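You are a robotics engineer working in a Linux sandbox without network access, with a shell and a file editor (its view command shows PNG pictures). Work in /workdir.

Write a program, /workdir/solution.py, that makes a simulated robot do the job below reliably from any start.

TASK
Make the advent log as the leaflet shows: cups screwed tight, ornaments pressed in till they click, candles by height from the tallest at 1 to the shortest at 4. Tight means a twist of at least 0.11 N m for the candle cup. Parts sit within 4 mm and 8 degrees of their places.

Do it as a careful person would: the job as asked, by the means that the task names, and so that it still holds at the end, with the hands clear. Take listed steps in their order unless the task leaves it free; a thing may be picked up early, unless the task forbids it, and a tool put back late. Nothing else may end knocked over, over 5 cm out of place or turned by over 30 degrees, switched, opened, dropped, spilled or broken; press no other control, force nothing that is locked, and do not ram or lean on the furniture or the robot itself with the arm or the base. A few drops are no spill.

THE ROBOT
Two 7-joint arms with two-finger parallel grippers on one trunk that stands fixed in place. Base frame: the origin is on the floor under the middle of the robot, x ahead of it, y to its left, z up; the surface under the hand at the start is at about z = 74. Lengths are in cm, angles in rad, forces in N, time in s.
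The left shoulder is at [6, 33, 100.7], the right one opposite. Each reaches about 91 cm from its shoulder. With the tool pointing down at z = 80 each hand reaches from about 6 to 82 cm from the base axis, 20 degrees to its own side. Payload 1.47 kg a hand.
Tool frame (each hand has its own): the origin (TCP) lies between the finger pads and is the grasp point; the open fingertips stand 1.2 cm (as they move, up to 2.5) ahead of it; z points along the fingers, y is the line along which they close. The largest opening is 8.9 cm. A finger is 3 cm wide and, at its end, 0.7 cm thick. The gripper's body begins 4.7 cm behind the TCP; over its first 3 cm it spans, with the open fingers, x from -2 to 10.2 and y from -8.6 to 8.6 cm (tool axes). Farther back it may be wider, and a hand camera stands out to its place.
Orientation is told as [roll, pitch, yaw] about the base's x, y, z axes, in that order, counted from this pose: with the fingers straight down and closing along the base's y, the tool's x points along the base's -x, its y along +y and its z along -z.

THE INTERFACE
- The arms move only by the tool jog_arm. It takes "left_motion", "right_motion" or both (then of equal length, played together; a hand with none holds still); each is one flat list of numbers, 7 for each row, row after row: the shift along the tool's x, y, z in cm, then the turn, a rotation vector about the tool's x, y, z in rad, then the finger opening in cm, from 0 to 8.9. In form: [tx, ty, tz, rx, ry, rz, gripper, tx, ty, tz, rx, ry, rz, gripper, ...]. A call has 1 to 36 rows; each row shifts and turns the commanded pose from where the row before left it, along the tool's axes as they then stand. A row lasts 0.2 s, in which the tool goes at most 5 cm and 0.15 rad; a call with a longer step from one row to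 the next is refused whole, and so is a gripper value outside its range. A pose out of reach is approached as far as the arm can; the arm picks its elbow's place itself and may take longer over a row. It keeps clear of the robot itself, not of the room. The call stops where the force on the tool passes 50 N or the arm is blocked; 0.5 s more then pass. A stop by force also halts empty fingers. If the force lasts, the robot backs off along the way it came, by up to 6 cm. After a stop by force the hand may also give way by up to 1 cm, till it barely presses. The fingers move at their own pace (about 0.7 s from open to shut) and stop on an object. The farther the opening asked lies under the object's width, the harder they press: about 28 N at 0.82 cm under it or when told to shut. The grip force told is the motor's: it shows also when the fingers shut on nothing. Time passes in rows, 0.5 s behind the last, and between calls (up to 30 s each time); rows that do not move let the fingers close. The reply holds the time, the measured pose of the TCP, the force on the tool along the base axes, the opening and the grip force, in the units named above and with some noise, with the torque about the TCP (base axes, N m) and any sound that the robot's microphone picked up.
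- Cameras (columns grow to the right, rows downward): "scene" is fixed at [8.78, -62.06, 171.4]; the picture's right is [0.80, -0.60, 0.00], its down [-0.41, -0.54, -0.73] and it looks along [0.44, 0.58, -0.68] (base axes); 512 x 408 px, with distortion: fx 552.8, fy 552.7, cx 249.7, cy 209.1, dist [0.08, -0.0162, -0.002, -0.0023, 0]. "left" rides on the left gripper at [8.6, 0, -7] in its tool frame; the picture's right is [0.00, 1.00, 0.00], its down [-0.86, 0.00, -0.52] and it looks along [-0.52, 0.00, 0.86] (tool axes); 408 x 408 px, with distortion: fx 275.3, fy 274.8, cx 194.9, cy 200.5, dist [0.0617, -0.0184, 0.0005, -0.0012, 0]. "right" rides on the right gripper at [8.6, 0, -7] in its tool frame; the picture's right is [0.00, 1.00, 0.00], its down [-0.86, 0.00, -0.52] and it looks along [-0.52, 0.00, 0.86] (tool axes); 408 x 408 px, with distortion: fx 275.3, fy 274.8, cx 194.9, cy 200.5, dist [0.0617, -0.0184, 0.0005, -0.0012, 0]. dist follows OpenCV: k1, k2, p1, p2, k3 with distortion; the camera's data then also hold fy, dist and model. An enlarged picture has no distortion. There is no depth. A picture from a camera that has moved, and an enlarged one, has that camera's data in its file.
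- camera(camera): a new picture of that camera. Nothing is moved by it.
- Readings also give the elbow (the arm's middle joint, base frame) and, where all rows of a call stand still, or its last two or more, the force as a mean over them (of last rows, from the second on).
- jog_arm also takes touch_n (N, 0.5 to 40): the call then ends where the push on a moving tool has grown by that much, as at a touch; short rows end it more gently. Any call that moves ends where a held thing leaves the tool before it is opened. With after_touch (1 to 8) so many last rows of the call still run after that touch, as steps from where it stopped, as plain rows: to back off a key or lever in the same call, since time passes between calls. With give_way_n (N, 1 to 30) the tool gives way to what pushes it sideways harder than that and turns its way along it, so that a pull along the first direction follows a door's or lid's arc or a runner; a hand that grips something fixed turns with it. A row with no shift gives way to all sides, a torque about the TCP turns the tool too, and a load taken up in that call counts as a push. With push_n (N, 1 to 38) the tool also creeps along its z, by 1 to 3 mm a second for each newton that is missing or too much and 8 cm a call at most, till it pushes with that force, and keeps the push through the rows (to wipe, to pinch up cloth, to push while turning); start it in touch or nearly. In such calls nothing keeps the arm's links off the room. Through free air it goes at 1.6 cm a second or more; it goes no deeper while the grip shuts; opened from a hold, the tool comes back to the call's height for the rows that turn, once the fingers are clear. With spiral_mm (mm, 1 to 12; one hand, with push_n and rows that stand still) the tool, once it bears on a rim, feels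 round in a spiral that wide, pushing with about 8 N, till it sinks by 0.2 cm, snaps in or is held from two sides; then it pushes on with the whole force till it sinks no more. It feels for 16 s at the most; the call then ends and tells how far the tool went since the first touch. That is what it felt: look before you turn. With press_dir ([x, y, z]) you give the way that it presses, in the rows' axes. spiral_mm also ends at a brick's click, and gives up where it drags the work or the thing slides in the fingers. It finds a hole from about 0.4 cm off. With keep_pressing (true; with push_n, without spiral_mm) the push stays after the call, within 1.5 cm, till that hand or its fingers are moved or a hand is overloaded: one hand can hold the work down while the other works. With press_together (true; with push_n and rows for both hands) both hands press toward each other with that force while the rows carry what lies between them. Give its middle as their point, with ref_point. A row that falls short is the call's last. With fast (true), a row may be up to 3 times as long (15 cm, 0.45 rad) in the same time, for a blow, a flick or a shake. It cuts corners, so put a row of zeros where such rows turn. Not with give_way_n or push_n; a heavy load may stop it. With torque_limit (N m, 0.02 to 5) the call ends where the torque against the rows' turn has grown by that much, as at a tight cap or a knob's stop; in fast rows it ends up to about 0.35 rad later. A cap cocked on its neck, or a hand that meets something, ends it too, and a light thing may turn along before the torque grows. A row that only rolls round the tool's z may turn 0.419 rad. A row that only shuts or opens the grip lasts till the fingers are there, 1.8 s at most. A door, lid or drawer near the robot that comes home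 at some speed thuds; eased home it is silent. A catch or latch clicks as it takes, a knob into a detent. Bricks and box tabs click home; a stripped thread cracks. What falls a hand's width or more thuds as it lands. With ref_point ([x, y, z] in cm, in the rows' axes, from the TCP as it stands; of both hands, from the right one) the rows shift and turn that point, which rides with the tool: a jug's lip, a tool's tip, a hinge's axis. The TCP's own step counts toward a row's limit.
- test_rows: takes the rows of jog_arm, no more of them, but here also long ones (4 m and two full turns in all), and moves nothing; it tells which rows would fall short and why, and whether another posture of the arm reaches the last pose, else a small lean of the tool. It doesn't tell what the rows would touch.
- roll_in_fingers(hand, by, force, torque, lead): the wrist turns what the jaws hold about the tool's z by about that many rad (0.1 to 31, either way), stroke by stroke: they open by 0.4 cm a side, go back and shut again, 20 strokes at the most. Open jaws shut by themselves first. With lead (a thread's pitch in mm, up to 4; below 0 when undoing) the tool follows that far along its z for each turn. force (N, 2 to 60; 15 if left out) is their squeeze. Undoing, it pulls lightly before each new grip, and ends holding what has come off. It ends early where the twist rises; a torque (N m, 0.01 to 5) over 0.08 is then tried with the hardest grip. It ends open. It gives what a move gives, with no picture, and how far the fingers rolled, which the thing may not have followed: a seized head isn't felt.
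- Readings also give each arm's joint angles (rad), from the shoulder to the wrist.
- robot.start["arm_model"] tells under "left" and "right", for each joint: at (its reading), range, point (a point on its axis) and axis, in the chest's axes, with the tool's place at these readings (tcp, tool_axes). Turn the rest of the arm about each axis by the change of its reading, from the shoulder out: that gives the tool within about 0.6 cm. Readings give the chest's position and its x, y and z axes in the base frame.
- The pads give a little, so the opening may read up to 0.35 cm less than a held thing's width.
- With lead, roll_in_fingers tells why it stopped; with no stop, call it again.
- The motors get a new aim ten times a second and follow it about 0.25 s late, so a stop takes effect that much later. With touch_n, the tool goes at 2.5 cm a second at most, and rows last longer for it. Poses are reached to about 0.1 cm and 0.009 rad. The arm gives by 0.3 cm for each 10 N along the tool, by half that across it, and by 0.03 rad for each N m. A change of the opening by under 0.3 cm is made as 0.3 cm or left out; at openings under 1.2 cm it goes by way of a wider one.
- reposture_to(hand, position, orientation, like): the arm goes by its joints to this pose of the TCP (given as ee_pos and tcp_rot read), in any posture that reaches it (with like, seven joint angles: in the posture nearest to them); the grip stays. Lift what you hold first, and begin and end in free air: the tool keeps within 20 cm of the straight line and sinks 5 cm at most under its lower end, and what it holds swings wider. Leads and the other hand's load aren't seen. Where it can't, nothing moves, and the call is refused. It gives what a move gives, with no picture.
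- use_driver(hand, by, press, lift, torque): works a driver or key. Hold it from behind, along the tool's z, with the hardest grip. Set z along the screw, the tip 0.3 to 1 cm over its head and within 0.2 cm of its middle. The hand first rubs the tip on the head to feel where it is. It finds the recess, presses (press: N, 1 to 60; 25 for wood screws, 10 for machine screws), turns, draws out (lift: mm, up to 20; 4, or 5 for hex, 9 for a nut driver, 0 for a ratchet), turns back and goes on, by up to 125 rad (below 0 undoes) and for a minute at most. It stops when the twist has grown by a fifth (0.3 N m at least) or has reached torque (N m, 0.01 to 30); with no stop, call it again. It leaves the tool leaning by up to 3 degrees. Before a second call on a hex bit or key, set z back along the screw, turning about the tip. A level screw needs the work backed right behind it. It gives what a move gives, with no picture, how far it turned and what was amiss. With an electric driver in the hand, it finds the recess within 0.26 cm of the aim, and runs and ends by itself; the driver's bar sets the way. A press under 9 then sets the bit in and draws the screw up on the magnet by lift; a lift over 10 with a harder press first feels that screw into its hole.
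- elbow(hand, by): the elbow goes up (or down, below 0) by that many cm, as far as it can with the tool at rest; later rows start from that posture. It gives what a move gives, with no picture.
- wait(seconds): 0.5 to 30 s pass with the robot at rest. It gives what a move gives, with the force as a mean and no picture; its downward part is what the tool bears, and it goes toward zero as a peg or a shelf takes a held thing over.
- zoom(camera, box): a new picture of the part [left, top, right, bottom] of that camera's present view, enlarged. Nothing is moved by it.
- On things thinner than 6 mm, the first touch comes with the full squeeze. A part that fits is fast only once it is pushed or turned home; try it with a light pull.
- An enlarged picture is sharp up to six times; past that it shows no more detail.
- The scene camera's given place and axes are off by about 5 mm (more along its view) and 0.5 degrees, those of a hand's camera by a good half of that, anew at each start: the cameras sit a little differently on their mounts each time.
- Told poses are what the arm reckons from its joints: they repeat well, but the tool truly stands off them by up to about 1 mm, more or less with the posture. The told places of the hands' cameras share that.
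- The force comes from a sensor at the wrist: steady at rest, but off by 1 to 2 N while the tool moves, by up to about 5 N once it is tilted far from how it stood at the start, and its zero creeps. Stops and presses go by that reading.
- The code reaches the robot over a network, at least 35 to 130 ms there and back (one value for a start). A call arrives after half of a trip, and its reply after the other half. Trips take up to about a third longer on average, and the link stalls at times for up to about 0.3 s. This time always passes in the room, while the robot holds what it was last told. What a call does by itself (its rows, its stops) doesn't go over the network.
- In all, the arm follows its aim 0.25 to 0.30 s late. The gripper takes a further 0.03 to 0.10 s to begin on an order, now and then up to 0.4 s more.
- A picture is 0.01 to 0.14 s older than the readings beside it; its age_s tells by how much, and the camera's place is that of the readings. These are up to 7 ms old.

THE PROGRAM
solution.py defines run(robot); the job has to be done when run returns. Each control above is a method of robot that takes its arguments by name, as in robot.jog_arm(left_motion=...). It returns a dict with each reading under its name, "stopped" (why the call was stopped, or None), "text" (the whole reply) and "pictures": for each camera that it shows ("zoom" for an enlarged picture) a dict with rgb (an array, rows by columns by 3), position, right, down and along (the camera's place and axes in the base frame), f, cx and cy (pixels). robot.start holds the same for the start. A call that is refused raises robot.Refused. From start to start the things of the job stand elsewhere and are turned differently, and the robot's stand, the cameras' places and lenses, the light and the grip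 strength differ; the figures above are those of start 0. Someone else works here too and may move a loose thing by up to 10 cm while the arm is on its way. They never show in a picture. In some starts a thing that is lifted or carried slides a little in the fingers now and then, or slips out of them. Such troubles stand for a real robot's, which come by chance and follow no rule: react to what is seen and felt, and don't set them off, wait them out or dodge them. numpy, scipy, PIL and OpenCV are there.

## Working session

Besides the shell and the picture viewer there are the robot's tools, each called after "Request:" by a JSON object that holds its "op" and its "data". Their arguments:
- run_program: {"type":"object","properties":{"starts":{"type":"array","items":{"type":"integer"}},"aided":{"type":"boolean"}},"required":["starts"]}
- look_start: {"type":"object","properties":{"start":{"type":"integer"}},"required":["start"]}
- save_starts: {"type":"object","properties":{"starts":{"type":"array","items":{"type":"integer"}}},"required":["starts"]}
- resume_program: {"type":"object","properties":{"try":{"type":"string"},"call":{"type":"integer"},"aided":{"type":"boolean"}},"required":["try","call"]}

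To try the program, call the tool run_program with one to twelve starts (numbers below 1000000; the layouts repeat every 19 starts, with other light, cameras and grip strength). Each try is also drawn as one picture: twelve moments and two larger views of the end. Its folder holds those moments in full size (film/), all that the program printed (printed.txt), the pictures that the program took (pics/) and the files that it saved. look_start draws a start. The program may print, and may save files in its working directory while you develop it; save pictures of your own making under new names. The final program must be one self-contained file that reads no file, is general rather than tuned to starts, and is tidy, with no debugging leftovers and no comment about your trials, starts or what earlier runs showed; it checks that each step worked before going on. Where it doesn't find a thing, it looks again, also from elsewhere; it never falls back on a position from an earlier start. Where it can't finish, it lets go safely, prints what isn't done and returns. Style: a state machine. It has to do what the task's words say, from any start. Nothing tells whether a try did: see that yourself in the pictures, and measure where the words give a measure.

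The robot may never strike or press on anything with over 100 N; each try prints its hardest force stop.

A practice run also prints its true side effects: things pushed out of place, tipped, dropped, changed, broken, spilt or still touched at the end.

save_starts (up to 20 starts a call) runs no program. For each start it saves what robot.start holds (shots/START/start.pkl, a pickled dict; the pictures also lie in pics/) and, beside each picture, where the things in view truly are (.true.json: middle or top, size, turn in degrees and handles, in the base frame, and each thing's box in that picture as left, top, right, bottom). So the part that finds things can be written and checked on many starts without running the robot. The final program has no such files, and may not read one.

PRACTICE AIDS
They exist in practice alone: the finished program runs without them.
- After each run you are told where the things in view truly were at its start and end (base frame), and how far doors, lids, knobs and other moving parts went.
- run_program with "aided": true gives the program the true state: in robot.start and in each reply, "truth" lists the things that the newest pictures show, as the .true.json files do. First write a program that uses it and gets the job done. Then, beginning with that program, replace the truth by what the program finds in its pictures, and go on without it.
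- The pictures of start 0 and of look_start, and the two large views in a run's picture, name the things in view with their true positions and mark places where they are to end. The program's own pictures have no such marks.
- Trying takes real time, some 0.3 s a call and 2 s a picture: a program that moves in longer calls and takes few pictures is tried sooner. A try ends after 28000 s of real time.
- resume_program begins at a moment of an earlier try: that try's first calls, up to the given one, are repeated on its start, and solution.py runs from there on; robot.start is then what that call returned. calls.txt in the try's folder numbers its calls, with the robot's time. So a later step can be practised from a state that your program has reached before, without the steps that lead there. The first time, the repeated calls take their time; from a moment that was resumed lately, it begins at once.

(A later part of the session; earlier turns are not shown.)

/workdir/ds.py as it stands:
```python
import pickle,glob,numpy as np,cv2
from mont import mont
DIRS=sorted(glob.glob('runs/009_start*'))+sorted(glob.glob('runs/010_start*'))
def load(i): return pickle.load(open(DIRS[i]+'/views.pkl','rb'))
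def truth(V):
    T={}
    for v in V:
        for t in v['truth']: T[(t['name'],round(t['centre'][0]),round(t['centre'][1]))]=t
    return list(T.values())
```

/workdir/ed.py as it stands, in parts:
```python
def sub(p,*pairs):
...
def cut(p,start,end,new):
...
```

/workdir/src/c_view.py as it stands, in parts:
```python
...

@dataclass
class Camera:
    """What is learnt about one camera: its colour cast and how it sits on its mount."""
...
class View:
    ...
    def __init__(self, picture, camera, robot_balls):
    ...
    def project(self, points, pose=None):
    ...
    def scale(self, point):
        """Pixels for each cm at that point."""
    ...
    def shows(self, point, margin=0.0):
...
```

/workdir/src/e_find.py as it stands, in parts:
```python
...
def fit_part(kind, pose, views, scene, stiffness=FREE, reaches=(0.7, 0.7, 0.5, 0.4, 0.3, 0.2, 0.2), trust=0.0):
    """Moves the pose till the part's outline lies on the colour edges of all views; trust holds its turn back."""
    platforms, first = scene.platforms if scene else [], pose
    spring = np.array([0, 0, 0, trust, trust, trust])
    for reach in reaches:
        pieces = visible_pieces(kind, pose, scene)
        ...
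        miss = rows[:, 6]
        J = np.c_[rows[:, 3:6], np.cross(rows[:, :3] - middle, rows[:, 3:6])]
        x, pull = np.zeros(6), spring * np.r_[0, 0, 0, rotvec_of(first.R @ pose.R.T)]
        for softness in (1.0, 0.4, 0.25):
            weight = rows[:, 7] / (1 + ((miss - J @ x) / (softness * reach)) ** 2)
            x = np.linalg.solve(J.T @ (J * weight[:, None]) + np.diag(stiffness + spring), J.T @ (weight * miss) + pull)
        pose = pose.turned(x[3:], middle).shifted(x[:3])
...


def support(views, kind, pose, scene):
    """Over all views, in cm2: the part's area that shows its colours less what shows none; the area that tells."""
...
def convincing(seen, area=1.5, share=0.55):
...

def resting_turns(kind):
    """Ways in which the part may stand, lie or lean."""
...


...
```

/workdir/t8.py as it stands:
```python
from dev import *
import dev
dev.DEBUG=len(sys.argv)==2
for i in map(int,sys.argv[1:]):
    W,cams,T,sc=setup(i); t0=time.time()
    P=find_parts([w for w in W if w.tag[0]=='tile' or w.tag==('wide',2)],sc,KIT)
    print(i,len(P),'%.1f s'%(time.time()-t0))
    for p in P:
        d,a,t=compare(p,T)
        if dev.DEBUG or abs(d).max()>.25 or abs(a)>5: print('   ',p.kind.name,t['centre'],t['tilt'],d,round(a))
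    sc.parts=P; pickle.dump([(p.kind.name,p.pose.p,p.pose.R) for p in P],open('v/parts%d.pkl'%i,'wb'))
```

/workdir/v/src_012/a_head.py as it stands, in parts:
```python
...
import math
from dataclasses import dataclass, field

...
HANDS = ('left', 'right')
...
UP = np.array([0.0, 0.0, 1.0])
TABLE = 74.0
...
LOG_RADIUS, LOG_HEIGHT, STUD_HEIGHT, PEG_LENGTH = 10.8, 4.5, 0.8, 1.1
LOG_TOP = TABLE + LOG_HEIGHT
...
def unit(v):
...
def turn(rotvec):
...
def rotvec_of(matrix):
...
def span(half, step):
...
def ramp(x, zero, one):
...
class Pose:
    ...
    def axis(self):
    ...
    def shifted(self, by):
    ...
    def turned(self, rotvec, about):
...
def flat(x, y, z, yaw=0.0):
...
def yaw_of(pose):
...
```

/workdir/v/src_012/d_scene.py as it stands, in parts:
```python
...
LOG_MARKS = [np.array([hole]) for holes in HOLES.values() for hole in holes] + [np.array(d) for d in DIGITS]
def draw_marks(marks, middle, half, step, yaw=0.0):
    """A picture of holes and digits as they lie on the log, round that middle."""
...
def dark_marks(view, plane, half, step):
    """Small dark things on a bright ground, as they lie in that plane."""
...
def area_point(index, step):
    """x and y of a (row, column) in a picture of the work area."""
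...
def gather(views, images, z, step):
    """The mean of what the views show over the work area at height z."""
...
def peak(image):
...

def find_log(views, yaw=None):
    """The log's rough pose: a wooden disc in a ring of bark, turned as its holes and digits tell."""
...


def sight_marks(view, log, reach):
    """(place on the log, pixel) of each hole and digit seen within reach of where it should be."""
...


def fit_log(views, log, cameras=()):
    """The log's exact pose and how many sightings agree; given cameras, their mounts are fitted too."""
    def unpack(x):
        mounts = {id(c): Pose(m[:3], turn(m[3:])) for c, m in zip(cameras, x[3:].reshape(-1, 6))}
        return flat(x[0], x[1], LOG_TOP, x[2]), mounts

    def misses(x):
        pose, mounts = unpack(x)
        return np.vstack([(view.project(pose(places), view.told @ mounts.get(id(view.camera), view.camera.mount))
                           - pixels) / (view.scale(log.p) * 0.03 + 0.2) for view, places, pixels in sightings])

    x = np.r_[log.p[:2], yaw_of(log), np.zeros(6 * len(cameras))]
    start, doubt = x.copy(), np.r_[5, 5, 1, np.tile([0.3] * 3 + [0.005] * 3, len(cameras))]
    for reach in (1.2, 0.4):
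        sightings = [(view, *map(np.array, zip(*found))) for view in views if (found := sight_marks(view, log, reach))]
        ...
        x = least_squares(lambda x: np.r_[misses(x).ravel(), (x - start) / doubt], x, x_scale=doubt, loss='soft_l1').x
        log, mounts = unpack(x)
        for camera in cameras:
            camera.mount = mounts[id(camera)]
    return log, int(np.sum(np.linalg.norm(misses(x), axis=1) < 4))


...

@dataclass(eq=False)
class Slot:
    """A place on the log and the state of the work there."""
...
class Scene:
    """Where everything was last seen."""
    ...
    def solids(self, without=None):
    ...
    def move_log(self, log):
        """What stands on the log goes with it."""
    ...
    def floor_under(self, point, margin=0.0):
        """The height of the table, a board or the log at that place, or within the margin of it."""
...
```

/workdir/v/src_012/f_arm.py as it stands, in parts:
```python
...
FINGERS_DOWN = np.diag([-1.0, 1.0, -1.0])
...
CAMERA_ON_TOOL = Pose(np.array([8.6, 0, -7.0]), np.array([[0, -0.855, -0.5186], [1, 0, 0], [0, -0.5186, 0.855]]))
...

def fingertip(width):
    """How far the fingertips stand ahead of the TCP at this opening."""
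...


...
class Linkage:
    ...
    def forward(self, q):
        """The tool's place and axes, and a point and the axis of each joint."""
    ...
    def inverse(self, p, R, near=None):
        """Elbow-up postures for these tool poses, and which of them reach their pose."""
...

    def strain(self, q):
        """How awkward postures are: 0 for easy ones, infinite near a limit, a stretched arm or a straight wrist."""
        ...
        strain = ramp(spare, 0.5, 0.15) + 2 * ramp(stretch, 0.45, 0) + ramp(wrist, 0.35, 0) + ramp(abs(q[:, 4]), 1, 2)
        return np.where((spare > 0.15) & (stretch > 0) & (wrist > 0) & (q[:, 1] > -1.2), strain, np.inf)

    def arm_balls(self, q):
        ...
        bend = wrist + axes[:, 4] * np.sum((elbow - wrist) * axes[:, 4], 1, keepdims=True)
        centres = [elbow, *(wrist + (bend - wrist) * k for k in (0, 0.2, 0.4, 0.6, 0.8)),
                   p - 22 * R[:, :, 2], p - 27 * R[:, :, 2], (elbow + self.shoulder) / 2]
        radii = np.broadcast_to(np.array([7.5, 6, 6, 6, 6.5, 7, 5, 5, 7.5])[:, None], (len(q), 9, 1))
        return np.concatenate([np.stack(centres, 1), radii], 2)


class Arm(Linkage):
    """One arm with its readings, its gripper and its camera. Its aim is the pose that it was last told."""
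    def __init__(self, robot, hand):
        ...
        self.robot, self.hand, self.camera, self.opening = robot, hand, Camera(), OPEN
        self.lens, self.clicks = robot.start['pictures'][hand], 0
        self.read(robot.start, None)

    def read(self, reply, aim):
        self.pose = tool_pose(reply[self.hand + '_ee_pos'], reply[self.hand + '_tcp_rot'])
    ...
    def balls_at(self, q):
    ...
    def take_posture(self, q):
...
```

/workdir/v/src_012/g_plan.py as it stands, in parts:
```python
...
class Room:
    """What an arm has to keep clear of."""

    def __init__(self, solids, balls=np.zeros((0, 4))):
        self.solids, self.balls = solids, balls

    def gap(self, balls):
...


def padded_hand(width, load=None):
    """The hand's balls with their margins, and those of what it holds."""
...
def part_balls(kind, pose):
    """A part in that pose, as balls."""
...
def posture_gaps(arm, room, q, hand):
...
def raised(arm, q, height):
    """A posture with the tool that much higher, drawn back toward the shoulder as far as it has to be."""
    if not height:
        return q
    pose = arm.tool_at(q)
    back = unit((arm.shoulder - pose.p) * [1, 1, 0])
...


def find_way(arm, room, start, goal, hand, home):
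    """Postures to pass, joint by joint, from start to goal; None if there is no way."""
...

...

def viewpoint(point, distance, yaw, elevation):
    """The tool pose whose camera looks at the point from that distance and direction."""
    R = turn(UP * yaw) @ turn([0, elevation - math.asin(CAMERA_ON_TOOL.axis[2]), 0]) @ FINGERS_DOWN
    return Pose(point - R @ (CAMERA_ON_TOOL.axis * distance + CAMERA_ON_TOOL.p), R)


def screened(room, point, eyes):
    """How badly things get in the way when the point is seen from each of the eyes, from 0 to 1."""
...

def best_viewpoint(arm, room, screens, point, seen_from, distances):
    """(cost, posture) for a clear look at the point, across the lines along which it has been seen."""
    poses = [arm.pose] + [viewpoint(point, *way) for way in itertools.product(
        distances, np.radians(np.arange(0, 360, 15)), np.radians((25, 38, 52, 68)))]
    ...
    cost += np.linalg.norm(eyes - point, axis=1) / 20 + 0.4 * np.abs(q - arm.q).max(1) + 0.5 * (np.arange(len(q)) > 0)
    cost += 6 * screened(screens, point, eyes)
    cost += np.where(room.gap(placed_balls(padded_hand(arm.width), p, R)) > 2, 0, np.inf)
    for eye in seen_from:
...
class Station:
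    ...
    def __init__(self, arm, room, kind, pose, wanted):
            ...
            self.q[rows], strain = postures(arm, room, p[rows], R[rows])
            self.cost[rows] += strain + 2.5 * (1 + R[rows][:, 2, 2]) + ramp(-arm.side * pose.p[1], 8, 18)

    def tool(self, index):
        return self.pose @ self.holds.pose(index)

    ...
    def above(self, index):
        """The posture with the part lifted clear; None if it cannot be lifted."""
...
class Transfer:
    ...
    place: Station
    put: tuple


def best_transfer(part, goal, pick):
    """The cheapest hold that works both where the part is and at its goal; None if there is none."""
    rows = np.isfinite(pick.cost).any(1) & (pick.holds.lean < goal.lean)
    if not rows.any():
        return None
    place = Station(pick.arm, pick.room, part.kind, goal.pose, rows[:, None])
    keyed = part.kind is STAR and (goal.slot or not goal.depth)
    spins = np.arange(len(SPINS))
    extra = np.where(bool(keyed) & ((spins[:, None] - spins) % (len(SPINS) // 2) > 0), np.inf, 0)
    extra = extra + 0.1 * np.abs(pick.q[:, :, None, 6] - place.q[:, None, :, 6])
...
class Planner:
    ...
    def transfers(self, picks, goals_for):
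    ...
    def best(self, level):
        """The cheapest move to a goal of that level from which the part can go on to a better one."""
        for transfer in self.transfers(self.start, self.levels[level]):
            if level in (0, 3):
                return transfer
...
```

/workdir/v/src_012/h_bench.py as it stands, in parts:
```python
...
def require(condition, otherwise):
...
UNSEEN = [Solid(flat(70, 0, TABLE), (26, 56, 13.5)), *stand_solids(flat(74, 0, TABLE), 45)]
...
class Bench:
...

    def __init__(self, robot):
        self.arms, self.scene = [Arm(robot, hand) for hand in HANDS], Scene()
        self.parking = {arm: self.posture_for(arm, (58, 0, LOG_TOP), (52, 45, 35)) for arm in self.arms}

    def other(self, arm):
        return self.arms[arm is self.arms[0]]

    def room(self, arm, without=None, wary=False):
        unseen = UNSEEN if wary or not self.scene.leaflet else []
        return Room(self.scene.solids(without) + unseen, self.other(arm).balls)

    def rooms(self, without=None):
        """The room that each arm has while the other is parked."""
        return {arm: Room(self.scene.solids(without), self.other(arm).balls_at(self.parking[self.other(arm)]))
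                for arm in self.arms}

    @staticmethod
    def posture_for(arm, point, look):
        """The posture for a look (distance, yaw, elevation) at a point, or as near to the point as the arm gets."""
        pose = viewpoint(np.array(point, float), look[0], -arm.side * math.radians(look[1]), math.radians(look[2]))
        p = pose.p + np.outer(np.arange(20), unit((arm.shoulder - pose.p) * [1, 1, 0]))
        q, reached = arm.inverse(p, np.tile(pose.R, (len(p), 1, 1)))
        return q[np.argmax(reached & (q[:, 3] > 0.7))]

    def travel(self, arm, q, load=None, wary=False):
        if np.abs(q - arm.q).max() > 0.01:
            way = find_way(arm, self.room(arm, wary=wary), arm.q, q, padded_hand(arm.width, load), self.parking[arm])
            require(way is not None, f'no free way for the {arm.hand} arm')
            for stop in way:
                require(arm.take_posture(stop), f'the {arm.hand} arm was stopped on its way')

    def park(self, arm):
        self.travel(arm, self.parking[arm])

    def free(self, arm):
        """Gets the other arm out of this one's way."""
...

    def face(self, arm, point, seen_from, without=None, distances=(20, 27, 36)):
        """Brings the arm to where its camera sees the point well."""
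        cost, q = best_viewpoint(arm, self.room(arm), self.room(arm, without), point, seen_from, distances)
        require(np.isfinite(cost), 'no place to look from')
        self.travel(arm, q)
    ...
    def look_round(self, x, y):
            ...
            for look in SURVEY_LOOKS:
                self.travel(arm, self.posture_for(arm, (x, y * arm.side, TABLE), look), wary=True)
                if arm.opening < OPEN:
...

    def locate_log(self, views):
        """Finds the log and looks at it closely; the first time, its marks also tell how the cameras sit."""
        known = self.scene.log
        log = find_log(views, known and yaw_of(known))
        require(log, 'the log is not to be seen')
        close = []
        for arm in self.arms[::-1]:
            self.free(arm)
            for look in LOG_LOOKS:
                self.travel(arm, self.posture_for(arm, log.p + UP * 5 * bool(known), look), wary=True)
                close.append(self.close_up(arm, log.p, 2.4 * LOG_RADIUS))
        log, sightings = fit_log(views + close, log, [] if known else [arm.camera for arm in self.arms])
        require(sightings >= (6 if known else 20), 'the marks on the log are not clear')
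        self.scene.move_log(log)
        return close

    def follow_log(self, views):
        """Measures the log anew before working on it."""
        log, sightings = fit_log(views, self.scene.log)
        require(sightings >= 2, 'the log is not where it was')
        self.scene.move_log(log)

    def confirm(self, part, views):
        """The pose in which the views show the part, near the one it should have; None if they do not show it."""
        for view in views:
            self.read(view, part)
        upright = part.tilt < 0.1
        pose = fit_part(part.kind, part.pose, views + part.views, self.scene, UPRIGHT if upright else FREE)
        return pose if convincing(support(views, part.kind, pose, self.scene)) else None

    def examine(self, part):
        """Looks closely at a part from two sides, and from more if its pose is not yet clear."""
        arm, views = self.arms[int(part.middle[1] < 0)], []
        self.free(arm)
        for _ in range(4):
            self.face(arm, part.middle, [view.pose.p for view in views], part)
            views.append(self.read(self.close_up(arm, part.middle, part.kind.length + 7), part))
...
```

```bash
cd /workdir; grep -h "spiral" runs/012_start*/dbg.txt | cut -c1-330; echo; grep -A14 "^PRESS" runs/012_start4/dbg.txt | head -40 | cut -c1-200; cat v/t8.txt
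```

```text
      #228 317 jog r {'push_n': 8, 'spiral_mm': 4} [70.64, 1.98, 82.41] [   1.   14. -178.] F [0.1, 0.1, 0.5] Tz -0.02 w 2.84 stopped in row 3 (right): it sank and bears again, or is held from two sides ['the right tool went since the first touch: [-0.14, 0.26, -0.77]']
      #382 631 jog r {'push_n': 8, 'spiral_mm': 4} [57.64, 6.75, 81.49] [  1.   1. -61.] F [1.0, 0.0, 0.3] Tz 0.0 w 2.76 stopped in row 3 (right): it sank and bears again, or is held from two sides ['the right tool went since the first touch: [-0.09, 0.07, -1.12]']
      #415 676 jog r {'push_n': 8, 'spiral_mm': 4} [72.92, 6.08, 81.76] [   0.   23. -134.] F [0.6, -0.5, 0.5] Tz 0.03 w 2.8 stopped in row 3 (right): it sank and bears again, or is held from two sides ['the right tool went since the first touch: [-0.12, -0.19, -0.98]', 'heard: snap']
      #168 225 jog l {'push_n': 8, 'spiral_mm': 4} [58.49, 9.3, 82.06] [-0. -1. 17.] F [-3.9, 1.3, 1.8] Tz 0.01 w 2.91 stopped in row 3 (left): it sank and bears again, or is held from two sides ['the left tool went since the first touch: [-0.23, 0.01, -0.02]']
      #216 330 jog r {'push_n': 8, 'spiral_mm': 4} [59.04, -0.22, 82.38] [  1.  -1. -88.] F [1.8, 0.7, 7.8] Tz 0.01 w 2.88  ['the right tool went since the first touch: [0.02, -0.11, -0.17]']
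      #226 345 jog r {'push_n': 8, 'spiral_mm': 4} [58.92, -0.2, 81.83] [ -0.  -1. -89.] F [0.5, 0.5, 0.2] Tz 0.01 w 2.85 stopped in row 3 (right): it sank and bears again, or is held from two sides ['the right tool went since the first touch: [0.31, -0.01, -0.51]']
      #516 795 jog r {'push_n': 8, 'spiral_mm': 4} [62.96, 11.98, 81.97] [   0.    8. -147.] F [1.4, 3.5, 6.0] Tz -0.01 w 2.76  ['the right tool went since the first touch: [0.45, -0.48, -0.53]']
      #528 831 jog r {'push_n': 8, 'spiral_mm': 4} [62.59, 11.57, 81.24] [   1.    6. -145.] F [4.3, -2.8, 7.3] Tz 0.03 w 2.76  ['the right tool went since the first touch: [-0.14, -0.53, -0.57]']
      #70 87 jog l {'push_n': 8, 'spiral_mm': 4} [58.73, 8.81, 82.04] [ -0.  -1. -72.] F [-0.1, 0.3, 0.6] Tz 0.01 w 2.91 stopped in row 3 (left): it sank and bears again, or is held from two sides ['the left tool went since the first touch: [0.05, 0.26, -0.53]']
      #129 196 jog l {'push_n': 8, 'spiral_mm': 4} [67.9, 6.68, 81.81] [ 1. -1. 18.] F [0.8, 0.4, 0.3] Tz 0.02 w 2.81 stopped in row 3 (left): it sank and bears again, or is held from two sides ['the left tool went since the first touch: [-0.11, -0.14, -0.68]']

PRESS t=518 cpu=21
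      #324 520 jog r  [53.32, -9.11, 83.73] [  -1.   69. -149.] F [1.6, 4.4, -0.7] Tz -0.42 w 0.0  
      #325 521 rep r  [54.7, -12.2, 93.72] [  -1.   69. -152.] F [1.7, 4.6, -0.7] Tz -0.46 w 0.0  
      #326 525 rep r  [60.48, -4.59, 89.16] [  0.  -0. -20.] F [0.1, 0.2, 0.3] Tz -0.01 w 0.0  
      #327 526 jog r  [60.45, -4.62, 86.19] [  0.   0. -21.] F [0.2, 0.3, 0.3] Tz -0.01 w 0.0  
      #328 528 jog r {'touch_n': 3} [60.52, -4.6, 85.48] [  0.   0. -21.] F [0.1, 0.0, 1.0] Tz -0.02 w 0.0 stopped in row 8 (right): TOUCH 
      #329 529 jog r  [60.42, -4.62, 85.48] [  0.  -0. -21.] F [0.5, 0.3, 3.2] Tz -0.01 w 0.0  
      #330 530 jog r  [60.55, -4.51, 85.48] [  0.  -0. -21.] F [-0.7, -0.6, 7.1] Tz -0.01 w 0.0  
      #331 531 jog r  [60.49, -4.55, 85.46] [  0.  -0. -21.] F [0.1, -0.2, 9.3] Tz 0.0 w 0.0  
      #332 532 jog r  [60.48, -4.56, 85.45] [  1.  -1. -21.] F [-0.2, 0.1, 12.3] Tz 0.0 w 0.0  
      #333 532 jog r  [60.47, -4.58, 85.44] [  1.  -1. -21.] F [-0.2, 0.5, 14.7] Tz 0.0 w 0.0  
      #334 533 jog r  [60.42, -4.61, 85.34] [  1.  -1. -21.] F [1.1, 0.6, 15.6] Tz -0.01 w 0.0  ['heard: snap']
      #335 535 jog r  [60.37, -4.65, 85.37] [  0.   0. -21.] F [0.3, 0.2, 1.1] Tz 0.0 w 0.0  
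      #336 535 jog r  [60.38, -4.64, 85.37] [  0.   0. -21.] F [-0.1, -0.1, 0.6] Tz -0.01 w 0.0  
      #337 537 jog r  [60.46, -4.61, 89.12] [  0.   0. -21.] F [0.0, 0.2, 0.1] Tz -0.02 w 0.0  
--
PRESS t=565 cpu=24
      #357 568 rep r  [35.42, -22.59, 105.39] [  0. -24.  45.] F [0.6, 1.7, -0.3] Tz -0.06 w 4.37  
      #358 570 jog l  [35.44, 22.59, 105.41] [  0. -24. -45.] F [-1.2, 1.2, -0.7] Tz 0.01 w 0.0  
      #359 572 rep l  [63.89, 10.62, 89.07] [   0.    0. -144.] F [-0.3, 0.1, 0.0] Tz 0.02 w 0.0  
      #360 573 jog l  [63.9, 10.71, 86.08] [  -0.    0. -144.] F [0.0, -0.2, -0.2] Tz 0.01 w 0.0  
      #361 575 jog l {'touch_n': 3} [63.89, 10.68, 85.47] [  -0.   -0. -144.] F [-0.6, 0.2, 0.5] Tz 0.02 w 0.0 stopped in row 8 (left): TOUCH 
      #362 576 jog l  [63.93, 10.67, 85.46] [   0.    0. -144.] F [-1.0, -0.3, 3.9] Tz 0.02 w 0.0  
      #363 577 jog l  [63.97, 10.62, 85.45] [   0.    0. -144.] F [-0.9, 0.1, 6.0] Tz 0.02 w 0.0  
      #364 578 jog l  [63.92, 10.65, 85.45] [   0.    0. -144.] F [-0.8, 0.1, 8.1] Tz 0.02 w 0.0  
      #365 578 jog l  [63.88, 10.67, 85.45] [   1.    0. -144.] F [-0.4, -0.2, 11.6] Tz 0.02 w 0.0  
      #366 579 jog l  [63.9, 10.66, 85.42] [   1.    0. -144.] F [-0.4, -0.4, 13.8] Tz 0.01 w 0.0  
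      #367 580 jog l  [63.84, 10.72, 85.31] [   1.    1. -144.] F [-1.3, 0.3, 17.1] Tz 0.0 w 0.0  ['heard: snap']
      #368 582 jog l  [63.86, 10.71, 85.44] [   0.    0. -144.] F [-0.3, -0.5, -0.3] Tz 0.01 w 0.0  
      #369 582 jog l  [63.87, 10.72, 85.46] [   0.    0. -144.] F [-0.4, -0.5, -0.3] Tz 0.01 w 0.0  
      #370 584 jog l  [63.87, 10.72, 89.12] [   0.    0. -144.] F [-0.3, 0.0, -0.7] Tz 0.01 w 0.0  
```

```bash
cd /workdir; cat v/t8.txt; cat t21.py t13.py dev.py; ls runs/012_start10/pics | wc -l
```

```text
0 13 4.3 s
1 13 4.6 s
2 13 4.7 s
3 13 5.1 s
    cup [68.3, -43.8, 75.4] 86 [ 0.004 -0.067  0.167] -5
4 13 4.4 s
    short candle [75.3, 35.9, 78.1] 0 [ 0.104 -6.039  1.   ] 0
    toadstool [65.8, -15.0, 76.8] 0 [ 9.875 49.796  0.06 ] 67
5 13 4.2 s
6 12 4.8 s
7 13 3.7 s
8 13 3.9 s
9 13 4.4 s
    cone [67.2, -8.3, 75.6] 75 [-0.097  0.149 -0.11 ] 6
10 13 4.2 s
11 13 3.5 s
12 13 5.0 s
    cup [70.5, -17.2, 77.0] 0 [ 0.133  1.335 -1.6  ] 0
13 13 3.8 s
14 13 5.0 s
15 13 4.9 s
    short candle [72.3, 32.3, 77.7] 0 [ -4.859 -10.38    1.4  ] 0
16 13 4.6 s
17 13 4.5 s
18 13 4.8 s
    tallest candle [68.4, 24.5, 80.6] 0 [ 0.341 -0.022 -0.2  ] 0
from dlib import *
def test(start,f,name):
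    sc=load_scene(f); b=bench_at(start,sc)
    for p in sc.parts: sc.take_in(p)
    parts=[p for p in sc.loose_parts if p.kind.name==name]
    for part in parts:
        t=Planner(sc,b.rooms(part),part).best(0)
        if not t: continue
        arm=t.pick.arm; held=t.pick.tool(t.take).inverse()@part.frame; room=b.rooms(part)[arm]
        hand=padded_hand(t.pick.holds.width[t.take[0]],part_balls(part.kind,held))
        a,g=t.pick.above(t.take),t.place.above(t.put)
        print(part.middle,arm.hand,a,g,posture_gaps(arm,room,np.array([a,g]),hand),posture_gaps(arm,room,np.array([a,g]),hand[:-4]))
        for q in (a,g):
            for h in (3,6,10):
                r=raised(arm,q,h)
                print('  ',h,r if r is None else (arm.tool_at(r).p,posture_gaps(arm,room,np.linspace(q,r,6),hand)))
        print(find_way(arm,room,a,g,hand,b.parking[arm]))
import glob
test(4,sorted(glob.glob('runs/012_start4/scene_05*'))[-1],'toadstool')
test(10,sorted(glob.glob('runs/012_start10/scene_06*'))[0],'cone')
from dev import *
for i in map(int,sys.argv[1:]):
    sc=scene_of(i); rb=FakeRobot(i); arms=[Arm(rb,h) for h in HANDS]; t0=time.time()
    print('layout',i,sc.log.p[:2])
    for fam in ('cup','cone','toadstool','star','candle'):
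        for step in range(12):
            todo=[p for p in sc.parts if p.kind.family==fam and not any(s.part is p for s in sc.slots)]
            if not todo: break
            PL=[Planner(sc,{a:Room(sc.solids(p)) for a in arms},p) for p in sorted(todo,key=lambda p:-p.tilt)]
            best=next((t for level in range(3) for pl in PL if (t:=pl.best(level))),None)
            if not best:
                for pl in PL: print('   NONE',fam,pl.part.middle.round(),round(np.degrees(pl.part.tilt)),[(k.arm.hand,np.unique(np.degrees(k.holds.lean[np.isfinite(k.cost).any(1)]).round()).tolist()) for k in pl.start])
                for p in todo: sc.parts.remove(p)
                break
            p=best.part; H=best.pick.holds; g=best.goal
            if p.tilt>.1 or H.lean[best.take[0]]>.3 or best.cost>6 or not g.slot: print('  ',p.kind.name,p.middle.round(),round(np.degrees(p.tilt)),best.pick.arm.hand,'->','SLOT' if g.slot else 'hole' if g.depth else 'up' if g.pose.axis[2]>.9 else 'lie',g.pose.p[:2].round(),'lean',round(np.degrees(H.lean[best.take[0]])),'w',H.width[best.take[0]],'cost %.1f = %.1f %.1f %.1f'%(best.cost,H.cost[best.take],best.pick.cost[best.take],best.place.cost[best.put]))
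            p.pose=left_at(best).pose
            if g.slot: g.slot.part=p; p.pose=sc.seat(g.slot)
    print('   %.1f s'%(time.time()-t0))
import sys,glob,pickle,time
exec(''.join(open(f).read() for f in sorted(glob.glob('/workdir/src/*.py'))))
from ds import load,truth,mont
DEBUG=0
np.set_printoptions(precision=3,suppress=True,linewidth=170)
def dataset(i):
    V=load(i); cams={h:Camera() for h in HANDS}
    for h in HANDS: cams[h].balance([v['rgb'] for v in V if v['hand']==h and v['tag']==('wide',0)])
    out=[]
    for v in V:
        balls=np.zeros((0,4))
        if 'hand_balls' in globals():
            b=hand_balls(v['w']); T=tool_pose(v['pos'],v['rot']); balls=np.c_[T(b[:,:3]),b[:,3]]
        w=View(v,cams[v['hand']],balls); w.tag=v['tag']; w.hand=v['hand']; w.raw=v; out.append(w)
    return out,cams,truth(V)
def setup(i):
    W,cams,T=dataset(i); sc=Scene()
    log=find_log([w for w in W if w.tag[0]=='log'])
    sc.log,n=fit_log([w for w in W if w.tag[0] in('log','tile')],log,list(cams.values()))
    sc.boards,sc.leaflet=find_furniture([w for w in W if w.tag[0]=='wide'],sc.log)
    return W,cams,T,sc
def tname(k): return {'cup':'candle cup','cone':'frosted cone','toadstool':'wooden toadstool','star':'star pick'}.get(k.name,k.name)
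def compare(p,T):
    c=p.pose(UP*p.kind.length/2)
    t=min((t for t in T if t['name']==tname(p.kind)),key=lambda t:np.linalg.norm(c-t['centre']))
    return c-t['centre'],np.degrees(p.tilt)-t['tilt'],t
def draw(view,parts,scale=1):
    im=cv2.resize(view.rgb[...,::-1],None,fx=scale,fy=scale)
    for p in parts:
        if view.shows(p.middle,3):
            for col,P,n in outline(view,visible_pieces(p.kind,p.pose,None)):
                for u in (view.project(P)+.5)*scale-.5: cv2.circle(im,(int(round(u[0]*16)),int(round(u[1]*16))),14,(0,255,0),-1,cv2.LINE_AA,4)
    return im
def scene_of(i):
    l,b,f,P=pickle.load(open('/workdir/v/scenes.pkl','rb'))[i]; K={k.name:k for k in KIT}
    return Scene(Pose(*l),[Pose(*x) for x in b],Pose(*f),[Part(K[n],Pose(p,R)) for n,p,R in P])
class FakeRobot:
    def __init__(s,i): s.start=pickle.load(open('/workdir/shots/%d/start.pkl'%i,'rb'))
548
```

```bash
cd /workdir; sed -i "s#glob.glob('/workdir/src/\*.py')#glob.glob(__import__('os').environ.get('SRC','/workdir/src')+'/*.py')#" dev.py; ls v/src_012; SRC=/workdir/v/src_012 python3 t8.py 4 6 12 15 18; diff v/src_012/c_view.py src/c_view.py; diff v/src_012/e_find.py src/e_find.py; cat ds.py
```

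```text
a_head.py
b_parts.py
c_view.py
d_scene.py
e_find.py
f_arm.py
g_plan.py
h_bench.py
i_job.py
4 13 4.5 s
6 12 3.9 s
    cone [78.2, -30.0, 75.5] 106 [ 5.786 16.475  0.408] -55
12 13 4.5 s
    cup [70.5, -17.2, 77.0] 0 [ 0.17   1.348 -1.6  ] 0
15 13 3.9 s
    short candle [72.3, 32.3, 77.7] 0 [ 0.304 -0.135 -0.2  ] 0
18 13 4.3 s
19c19
< def colour_maps(rgb, white):
---
> def colour_maps(rgb, white, blur):
21c21
<     r, g, b = cv2.split(cv2.GaussianBlur(rgb.astype(np.float32), (0, 0), 0.8) / white)
---
>     r, g, b = cv2.split(cv2.GaussianBlur(rgb.astype(np.float32), (0, 0), blur) / white)
26c26
<     brown = ramp(r - 150 * orange, 110, 85) * ramp(orange, 0.09, 0.17) * ramp(yellow, 0.2, 0.15) * (1 - red)
---
>     brown = ramp(r - 150 * orange, 110, 85) * ramp(orange, 0.1, 0.18) * ramp(orange - yellow, 0.015, 0.06) * (1 - red)
101,102c101,102
<     def colours(self):
<         return colour_maps(self.rgb, self.camera.white)
---
>     def colours(self, blur=0.8):
>         return colour_maps(self.rgb, self.camera.white, blur)
10a11,14
>     def closed(image, cm):
>         size = int(cm * scale / 2) * 2 + 3
>         return cv2.morphologyEx(image, cv2.MORPH_CLOSE, cv2.getStructuringElement(cv2.MORPH_ELLIPSE, (size, size)))
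> 
14,27c18,27
<     maps, robot = view.colours(), view.robot_mask()
<     speckle = cv2.getStructuringElement(cv2.MORPH_ELLIPSE, (int(0.25 * view.scale(point)) * 2 + 3,) * 2)
<     dark_sides, view.log_mask = view.blank(), view.blank()
<     if not held:
<         for board in scene.board_solids:
<             corners = board.pose(grid(*[(-h, h) for h in board.half + 0.1]))
<             view.paint(dark_sides, corners)
<             view.paint(dark_sides, board.pose(grid(*[(-h, h) for h in board.half[:2] - 0.25], [board.half[2]])), 0)
<         view.paint(dark_sides, log_corners(scene.log))
<         view.paint(dark_sides, scene.log(lathe((0, LOG_RADIUS - 1.0))), 0)
<         view.paint(view.log_mask, log_corners(scene.log))
<     brass = maps['brass']
<     red = cv2.morphologyEx(maps['red'], cv2.MORPH_CLOSE, speckle)
<     brown = cv2.morphologyEx(maps['brown'] * (1 - dark_sides), cv2.MORPH_CLOSE, speckle)
---
>     scale = view.scale(point)
>     maps, robot = view.colours(max(0.8, 0.035 * scale)), view.robot_mask()
>     dark_sides, log_face, view.log_mask = view.blank(), view.blank(), view.blank()
>     for board in scene.board_solids:
>         view.paint(dark_sides, board.pose(grid(*[(-h, h) for h in board.half + 0.1])))
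>         view.paint(dark_sides, board.pose(grid(*[(-h, h) for h in board.half[:2] - 0.25], [board.half[2]])), 0)
>     view.paint(view.log_mask, log_corners(scene.log))
>     view.paint(log_face, scene.log(lathe((0, LOG_RADIUS - 0.9))))
>     dark_sides = (dark_sides | view.log_mask) > log_face
>     brass, red, brown = maps['brass'], closed(maps['red'], 0.5), closed(maps['brown'] * ~dark_sides, 0.5)
31c31
<     bright = ground * np.clip(1 - maps['black'] - maps['brown'], 0, 1)
---
>     bright = ground * np.clip(1 - maps['black'] - np.where(dark_sides, closed(maps['brown'], 0.5), maps['brown']), 0, 1)
32a33,34
>     light = cv2.GaussianBlur(view.rgb[..., 0].astype(np.float32), (0, 0), 1.0)
>     peg = np.where(log_face, ramp(light / (closed(light, 0.9) + 1), 0.85, 0.7), maps['wood'])
34c36
<               bright * (2 * maps['pale'] + maps['wood'] - 1), bright * (2 * maps['wood'] - 1))
---
>               bright * (2 * maps['pale'] + maps['wood'] - 1), bright * (2 * peg - 1))
import pickle,glob,numpy as np,cv2
from mont import mont
DIRS=sorted(glob.glob('runs/009_start*'))+sorted(glob.glob('runs/010_start*'))
def load(i): return pickle.load(open(DIRS[i]+'/views.pkl','rb'))
def truth(V):
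    T={}
    for v in V:
        for t in v['truth']: T[(t['name'],round(t['centre'][0]),round(t['centre'][1]))]=t
    return list(T.values())
```

```bash
cd /workdir; cat > e1.py <<'EOF'
from ed import *
# --- log: several candidates, relative mounts
cut('src/d_scene.py','def find_log(','def sight_marks(','''def find_log(views):
    """Rough poses that the log may have: a wooden disc in a ring of bark, turned as its holes and digits tell."""
    step = 0.5
    seen = gather(views, map(wood_and_bark, views), LOG_TOP, step)
    r = np.hypot(*np.meshgrid(span(12, step), span(12, step)))
    disc, ring = (r < LOG_RADIUS - 1).astype(np.float32), (abs(r - LOG_RADIUS + 0.2) < 0.4).astype(np.float32)
    score = (cv2.filter2D(seen[..., 0], -1, disc / disc.sum(), borderType=cv2.BORDER_CONSTANT)
             + cv2.filter2D(seen[..., 1] - seen[..., 0], -1, ring / ring.sum(), borderType=cv2.BORDER_CONSTANT))
    plane, step, turns = flat(*area_point(peak(score), step), LOG_TOP), 0.1, np.radians(np.arange(0, 360, 3))
    inside = np.hypot(*np.meshgrid(span(11.8, step), span(11.8, step))) < LOG_RADIUS - 0.8
    marks = sorted((dark_marks(view, plane, 11.8, step) * inside for view in views if view.shows(plane.p, 5)),
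                   key=np.sum)[-6:]
    if score.max() < 0.4 or not marks:
        return []
    seen = cv2.GaussianBlur(np.mean(marks, 0), (0, 0), 1.5)
    fits = np.array([cv2.matchTemplate(seen, draw_marks(LOG_MARKS, 0, 9.8, step, yaw), cv2.TM_CCOEFF_NORMED)
                     for yaw in turns])
    guesses = []
    for _ in range(6):
        k, row, column = peak(fits)
        guesses.append(flat(*(plane.p[:2] + np.array([column, row]) * step - 2.0), LOG_TOP, turns[k]))
        fits[np.cos(turns - turns[k]) > 0.95] = -1
    return guesses


''')
sub('src/d_scene.py','''def fit_log(views, log, cameras=()):
    """The log's exact pose and how many sightings agree; given cameras, their mounts are fitted too."""
    def unpack(x):
        mounts = {id(c): Pose(m[:3], turn(m[3:])) for c, m in zip(cameras, x[3:].reshape(-1, 6))}
        return flat(x[0], x[1], LOG_TOP, x[2]), mounts

    def misses(x):
        pose, mounts = unpack(x)
        return np.vstack([(view.project(pose(places), view.told @ mounts.get(id(view.camera), view.camera.mount))
                           - pixels) / (view.scale(log.p) * 0.03 + 0.2) for view, places, pixels in sightings])

    x = np.r_[log.p[:2], yaw_of(log), np.zeros(6 * len(cameras))]
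    start, doubt = x.copy(), np.r_[5, 5, 1, np.tile([0.3] * 3 + [0.005] * 3, len(cameras))]
''','''def fit_log(views, log, play=0.0):
    """The log's exact pose and how many sightings agree. With play (cm), the cameras' mounts are fitted too."""
    def unpack(x):
        for camera, mount, change in zip(cameras, mounts, x[3:].reshape(-1, 6)):
            camera.mount = mount @ Pose(change[:3], turn(change[3:]))
        return flat(x[0], x[1], LOG_TOP, x[2])

    def misses(x):
        pose = unpack(x)
        return np.vstack([(view.project(pose(places)) - pixels) / (view.scale(log.p) * 0.03 + 0.2)
                          for view, places, pixels in sightings])

    cameras = list(dict.fromkeys(view.camera for view in views if play))
    mounts = [camera.mount for camera in cameras]
    x = np.r_[log.p[:2], yaw_of(log), np.zeros(6 * len(cameras))]
    start, doubt = x.copy(), np.r_[5, 5, 1, np.tile([play] * 3 + [play / 60] * 3, len(cameras))]
''','''        log, mounts = unpack(x)
        for camera in cameras:
            camera.mount = mounts[id(camera)]
''','''        log = unpack(x)
''')
sub('src/c_view.py','@dataclass\nclass Camera','@dataclass(eq=False)\nclass Camera')
sub('src/a_head.py','from dataclasses import dataclass, field','from dataclasses import dataclass, field, replace')
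# --- in-hand fit
sub('src/e_find.py','''    """Moves the pose till the part's outline lies on the colour edges of all views; trust holds its turn back."""
    platforms, first = scene.platforms if scene else [], pose
    spring = np.array([0, 0, 0, trust, trust, trust])
''','''    """Moves the pose till the part's outline lies on the colour edges of all views; trust holds it back."""
    platforms, first = scene.platforms if scene else [], pose
''','''        x, pull = np.zeros(6), spring * np.r_[0, 0, 0, rotvec_of(first.R @ pose.R.T)]
''','''        x, pull = np.zeros(6), trust * np.r_[first(UP * kind.body) - middle, rotvec_of(first.R @ pose.R.T)]
''','np.diag(stiffness + spring)','np.diag(stiffness + trust)',
'''def resting_turns(kind):''','''def fit_held(kind, pose, views, tool):
    """Fits a part in the fingers, where it may have swung about the pads or slid; gives its support and its pose."""
    fits = []
    for swing, slide in [(0, 0), (0.25, 0), (-0.25, 0), (0.5, 0), (-0.5, 0), (0, 0.7), (0, -0.7), (0, 1.4)]:
        guess = pose.turned(tool.R[:, 1] * swing, tool(UP * 1.5)).shifted(-UP * slide)
        fitted = fit_part(kind, guess, views, None, trust=1200)
        fits.append((support(views, kind, fitted, None) * [0.95 if swing or slide else 1, 1], fitted))
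    return max(fits, key=lambda fit: fit[0][0])


def resting_turns(kind):''')
# --- arm model
sub('src/f_arm.py','''        return np.where((spare > 0.15)''','''        strain += q[:, 5] < 0
        return np.where((spare > 0.15)''','''        centres = [elbow, *(wrist + (bend - wrist) * k for k in (0, 0.2, 0.4, 0.6, 0.8)),
                   p - 22 * R[:, :, 2], p - 27 * R[:, :, 2], (elbow + self.shoulder) / 2]
        radii = np.broadcast_to(np.array([7.5, 6, 6, 6, 6.5, 7, 5, 5, 7.5])[:, None], (len(q), 9, 1))
''','''        centres = [elbow, (elbow + bend) / 2, *(wrist + (bend - wrist) * k for k in (0, 0.2, 0.4, 0.6, 0.8)),
                   p - 22 * R[:, :, 2], p - 27 * R[:, :, 2], (elbow + self.shoulder) / 2]
        radii = np.broadcast_to(np.array([10, 11, 6, 6, 6, 6.5, 7, 5, 5, 7.5])[:, None], (len(q), 10, 1))
''','''        self.lens, self.clicks = robot.start['pictures'][hand], 0
        self.read(robot.start, None)
''','''        self.lens, self.clicks = robot.start['pictures'][hand], 0
        self.home = self.posture_for((58, 0, LOG_TOP), (52, 45, 35))
        self.read(robot.start, None)
''','''    def strain(self, q):''','''    def posture_for(self, point, look):
        """The posture for a look (distance, yaw, elevation) at a point, or as near to the point as the arm gets."""
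        pose = viewpoint(np.array(point, float), look[0], -self.side * math.radians(look[1]), math.radians(look[2]))
        p = pose.p + np.outer(np.arange(20), unit((self.shoulder - pose.p) * [1, 1, 0]))
        q, reached = self.inverse(p, np.tile(pose.R, (len(p), 1, 1)))
        return q[np.argmax(reached & (q[:, 3] > 0.7))]

    def strain(self, q):''','''def fingertip(width):''','''def viewpoint(point, distance, yaw, elevation):
    """The tool pose whose camera looks at the point from that distance and direction."""
    R = turn(UP * yaw) @ turn([0, elevation - math.asin(CAMERA_ON_TOOL.axis[2]), 0]) @ FINGERS_DOWN
    return Pose(point - R @ (CAMERA_ON_TOOL.axis * distance + CAMERA_ON_TOOL.p), R)


def fingertip(width):''')
cut('src/g_plan.py','def find_way(','def screened(','''def find_way(arm, room, start, goal, hand, barred=()):
    """Postures to pass, joint by joint, from start to goal, without the barred legs; None if there is no way."""
    ends = np.array([start, goal])
    gaps, places = posture_gaps(arm, room, ends, hand), arm.forward(ends)[0]
    least = np.minimum(gaps, 0.6 * gaps) - 0.05

    def clear(a, b):
        path = np.linspace(a, b, 3 + int(np.abs(b - a).max() / 0.04))
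        p = arm.forward(path)[0]
        swing = np.linalg.norm(p - np.linspace(p[0], p[-1], len(p)), axis=1).max()
        wanted = np.minimum((least + 0.12 * cdist(p, places)).min(1), 1.8)
        return (swing < 17 and p[:, 2].min() > p[[0, -1], 2].min() - 4
                and np.all(posture_gaps(arm, room, path, hand) > wanted))

    def search(stops):
        stops = np.vstack([ends, np.array(stops)[posture_gaps(arm, room, np.array(stops), hand) > least.min()]])
        lengths = cdist(stops, stops, 'chebyshev') + cdist(*[arm.forward(stops)[0]] * 2) / 25 + 0.4
        for leg in barred:
            lengths[np.ix_(*(cdist(leg, stops, 'chebyshev') < 0.2))] = np.inf
        clear_leg = functools.cache(lambda i, j: clear(stops[i], stops[j]))
        for _ in range(8 * len(stops)):
            reach, before = dijkstra(lengths, indices=0, return_predecessors=True)
            if np.isinf(reach[1]):
                break
            way = [1]
            while way[0]:
                way.insert(0, before[way[0]])
            blocked = [leg for leg in zip(way, way[1:]) if not clear_leg(*sorted(leg))]
            if not blocked:
                return stops[way[1:]]
            for i, j in blocked:
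                lengths[i, j] = lengths[j, i] = np.inf
        return None

    lifted = [q for end in ends for height in (3, 6, 10, 15, 22) if (q := raised(arm, end, height)) is not None]
    way = search([arm.home, *lifted])
    if way is None:
        high = [arm.home, *(q - np.eye(7)[1] * rise for q in ends for rise in (0.25, 0.5)), *lifted[2::2]]
        mixed = [np.where(joints, a, b) for a, b in itertools.permutations(high, 2)
                 for joints in (np.arange(7) == 0, np.arange(7) == 6)]
        way = search([*lifted, *high, *mixed])
    return way


''')
sub('src/g_plan.py','''    if not height:
        return q
''','',
'''def best_viewpoint(arm, room, screens, point, seen_from, distances):
    """(cost, posture) for a clear look at the point, across the lines along which it has been seen."""
''','''def best_viewpoint(arm, room, screens, points, seen_from, distances):
    """(cost, posture) for a clear look at the points, across the lines along which they have been seen."""
    point = np.mean(points, 0)
''','''    cost += 6 * screened(screens, point, eyes)
''','''    cost += 6 * np.mean([screened(screens, each, eyes) for each in points], 0)
''','''    def __init__(self, solids, balls=np.zeros((0, 4))):
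        self.solids, self.balls = solids, balls
''','''    def __init__(self, solids, balls=(), shunned=()):
        self.solids, self.balls, self.shunned = solids, balls, shunned
''','''    """What an arm has to keep clear of."""''','''    """What an arm has to keep clear of, and tool poses that it had better not use again."""''',
'''ramp(-arm.side * pose.p[1], 8, 18)
''','''ramp(-arm.side * pose.p[1], 8, 18)
        for tool in room.shunned:
            self.cost += 2.5 * ((np.linalg.norm(p - tool.p, axis=-1) < 2) & (np.sum(R * tool.R, (2, 3)) > 2.8))
''','''    put: tuple

''','''    put: tuple

    def passable(self):
        """Whether the arm finds its way to the part, and on with it."""
        arm, room, holds = self.pick.arm, self.pick.room, self.pick.holds
        empty = padded_hand(self.pick.opening[self.take])
        loaded = padded_hand(holds.width[self.take[0]], part_balls(self.part.kind, holds.pose(self.take).inverse()))
        with_part = Room(room.solids + self.part.solids, room.balls)
        return (find_way(arm, with_part, arm.home, self.pick.before(self.take), empty) is not None
                and find_way(arm, room, self.pick.above(self.take), self.place.above(self.put), loaded) is not None)

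''','''        for transfer in self.transfers(self.start, self.levels[level]):
''','''        for transfer in filter(Transfer.passable, self.transfers(self.start, self.levels[level])):
''')
cut('src/h_bench.py','    def __init__(self, robot):','    def free(self','''    def __init__(self, robot):
        self.refused, self.scene = robot.Refused, Scene()
        self.arms, self.shunned = [Arm(robot, hand) for hand in HANDS], []

    def other(self, arm):
        return self.arms[arm is self.arms[0]]

    def room(self, arm, without=None, wary=False):
        unseen = UNSEEN if wary or not self.scene.leaflet else []
        return Room(self.scene.solids(without) + unseen, self.other(arm).balls)

    def rooms(self, without=None):
        """The room that each arm has while the other is parked."""
        return {arm: Room(self.scene.solids(without), self.other(arm).balls_at(self.other(arm).home), self.shunned)
                for arm in self.arms}

    def travel(self, arm, q, load=None, wary=False):
        """Goes to a posture, by another way if the robot refuses a leg."""
        barred, arrived = [], np.abs(q - arm.q).max() < 0.01
        while not arrived:
            way = find_way(arm, self.room(arm, wary=wary), arm.q, q, padded_hand(arm.width, load), barred)
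            require(way is not None and len(barred) < 12, f'no free way for the {arm.hand} arm')
            for stop in way:
                try:
                    require(arm.take_posture(stop), f'the {arm.hand} arm was stopped on its way')
                except self.refused:
                    barred.append([arm.q, stop])
                    break
            else:
                arrived = True

    def park(self, arm):
        self.travel(arm, arm.home)

''')
sub('src/h_bench.py','''    def face(self, arm, point, seen_from, without=None, distances=(20, 27, 36)):
        """Brings the arm to where its camera sees the point well."""
        cost, q = best_viewpoint(arm, self.room(arm), self.room(arm, without), point, seen_from, distances)
''','''    def face(self, arm, points, seen_from, without=None, distances=(20, 27, 36)):
        """Brings the arm to where its camera sees the points well."""
        cost, q = best_viewpoint(arm, self.room(arm), self.room(arm, without), points, seen_from, distances)
''','self.posture_for(arm, (x, y * arm.side, TABLE), look)','arm.posture_for((x, y * arm.side, TABLE), look)',
'self.face(arm, part.middle, [view','self.face(arm, [part.middle], [view')
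cut('src/h_bench.py','    def locate_log(','    def confirm(','''    def locate_log(self, views):
        """Finds the log and looks at it closely; the first time, its marks also tell how the cameras sit."""
        known, guesses = self.scene.log, find_log(views)
        require(guesses, 'the log is not to be seen')
        close, middle = [], guesses[0].p
        for arm in self.arms[::-1]:
            self.free(arm)
            for look in LOG_LOOKS:
                self.travel(arm, arm.posture_for(middle + UP * 5 * bool(known), look), wary=True)
                close.append(self.close_up(arm, middle, 2.4 * LOG_RADIUS))
        log = max([known] * bool(known) + guesses, key=lambda log: sum(len(sight_marks(v, log, 1.2)) for v in close))
        log, sightings = fit_log(views + close, log, play=0.0 if known else 0.3)
        require(sightings >= (8 if known else 20), 'the marks on the log are not clear')
        self.scene.move_log(log)
        return close

    def measure_held(self, arm, part):
        """Measures a part in the fingers and the log under it, with both cameras at once. Gives the part's pose."""
        watcher, wide, close = self.other(arm), [], []
        self.face(watcher, [part.pose.p, part.middle], [arm.eye.p], distances=(30, 38))
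        for eye in (arm, watcher):
            close.append(self.close_up(eye, part.pose(UP * part.kind.length / 2), part.kind.length + 5))
            wide.append(self.close_up(eye, part.pose.p - 2 * UP, 3 * LOG_RADIUS))
            close[-1].camera = wide[-1].camera = replace(eye.camera)
        if self.scene.floor_under(part.pose.p) == LOG_TOP:
            log, sightings = fit_log(wide, self.scene.log, play=0.08)
            require(sightings >= 2, 'the log is not where it was')
            self.scene.move_log(log)
        seen, pose = fit_held(part.kind, part.pose, [self.read(view, part, held=True) for view in close], arm.pose)
        require(convincing(seen, 3.0), f'the {part.kind.name} is not to be made out in the fingers')
        self.park(watcher)
        return pose

''')
EOF
python3 e1.py; grep -n "parking\|def viewpoint" src/*.py dlib.py dbg.py
```

```text
src/f_arm.py:15:def viewpoint(point, distance, yaw, elevation):
dlib.py:22:    for a in b.arms: a.q=b.parking[a]; a.pose=a.aim=a.tool_at(a.q)
```

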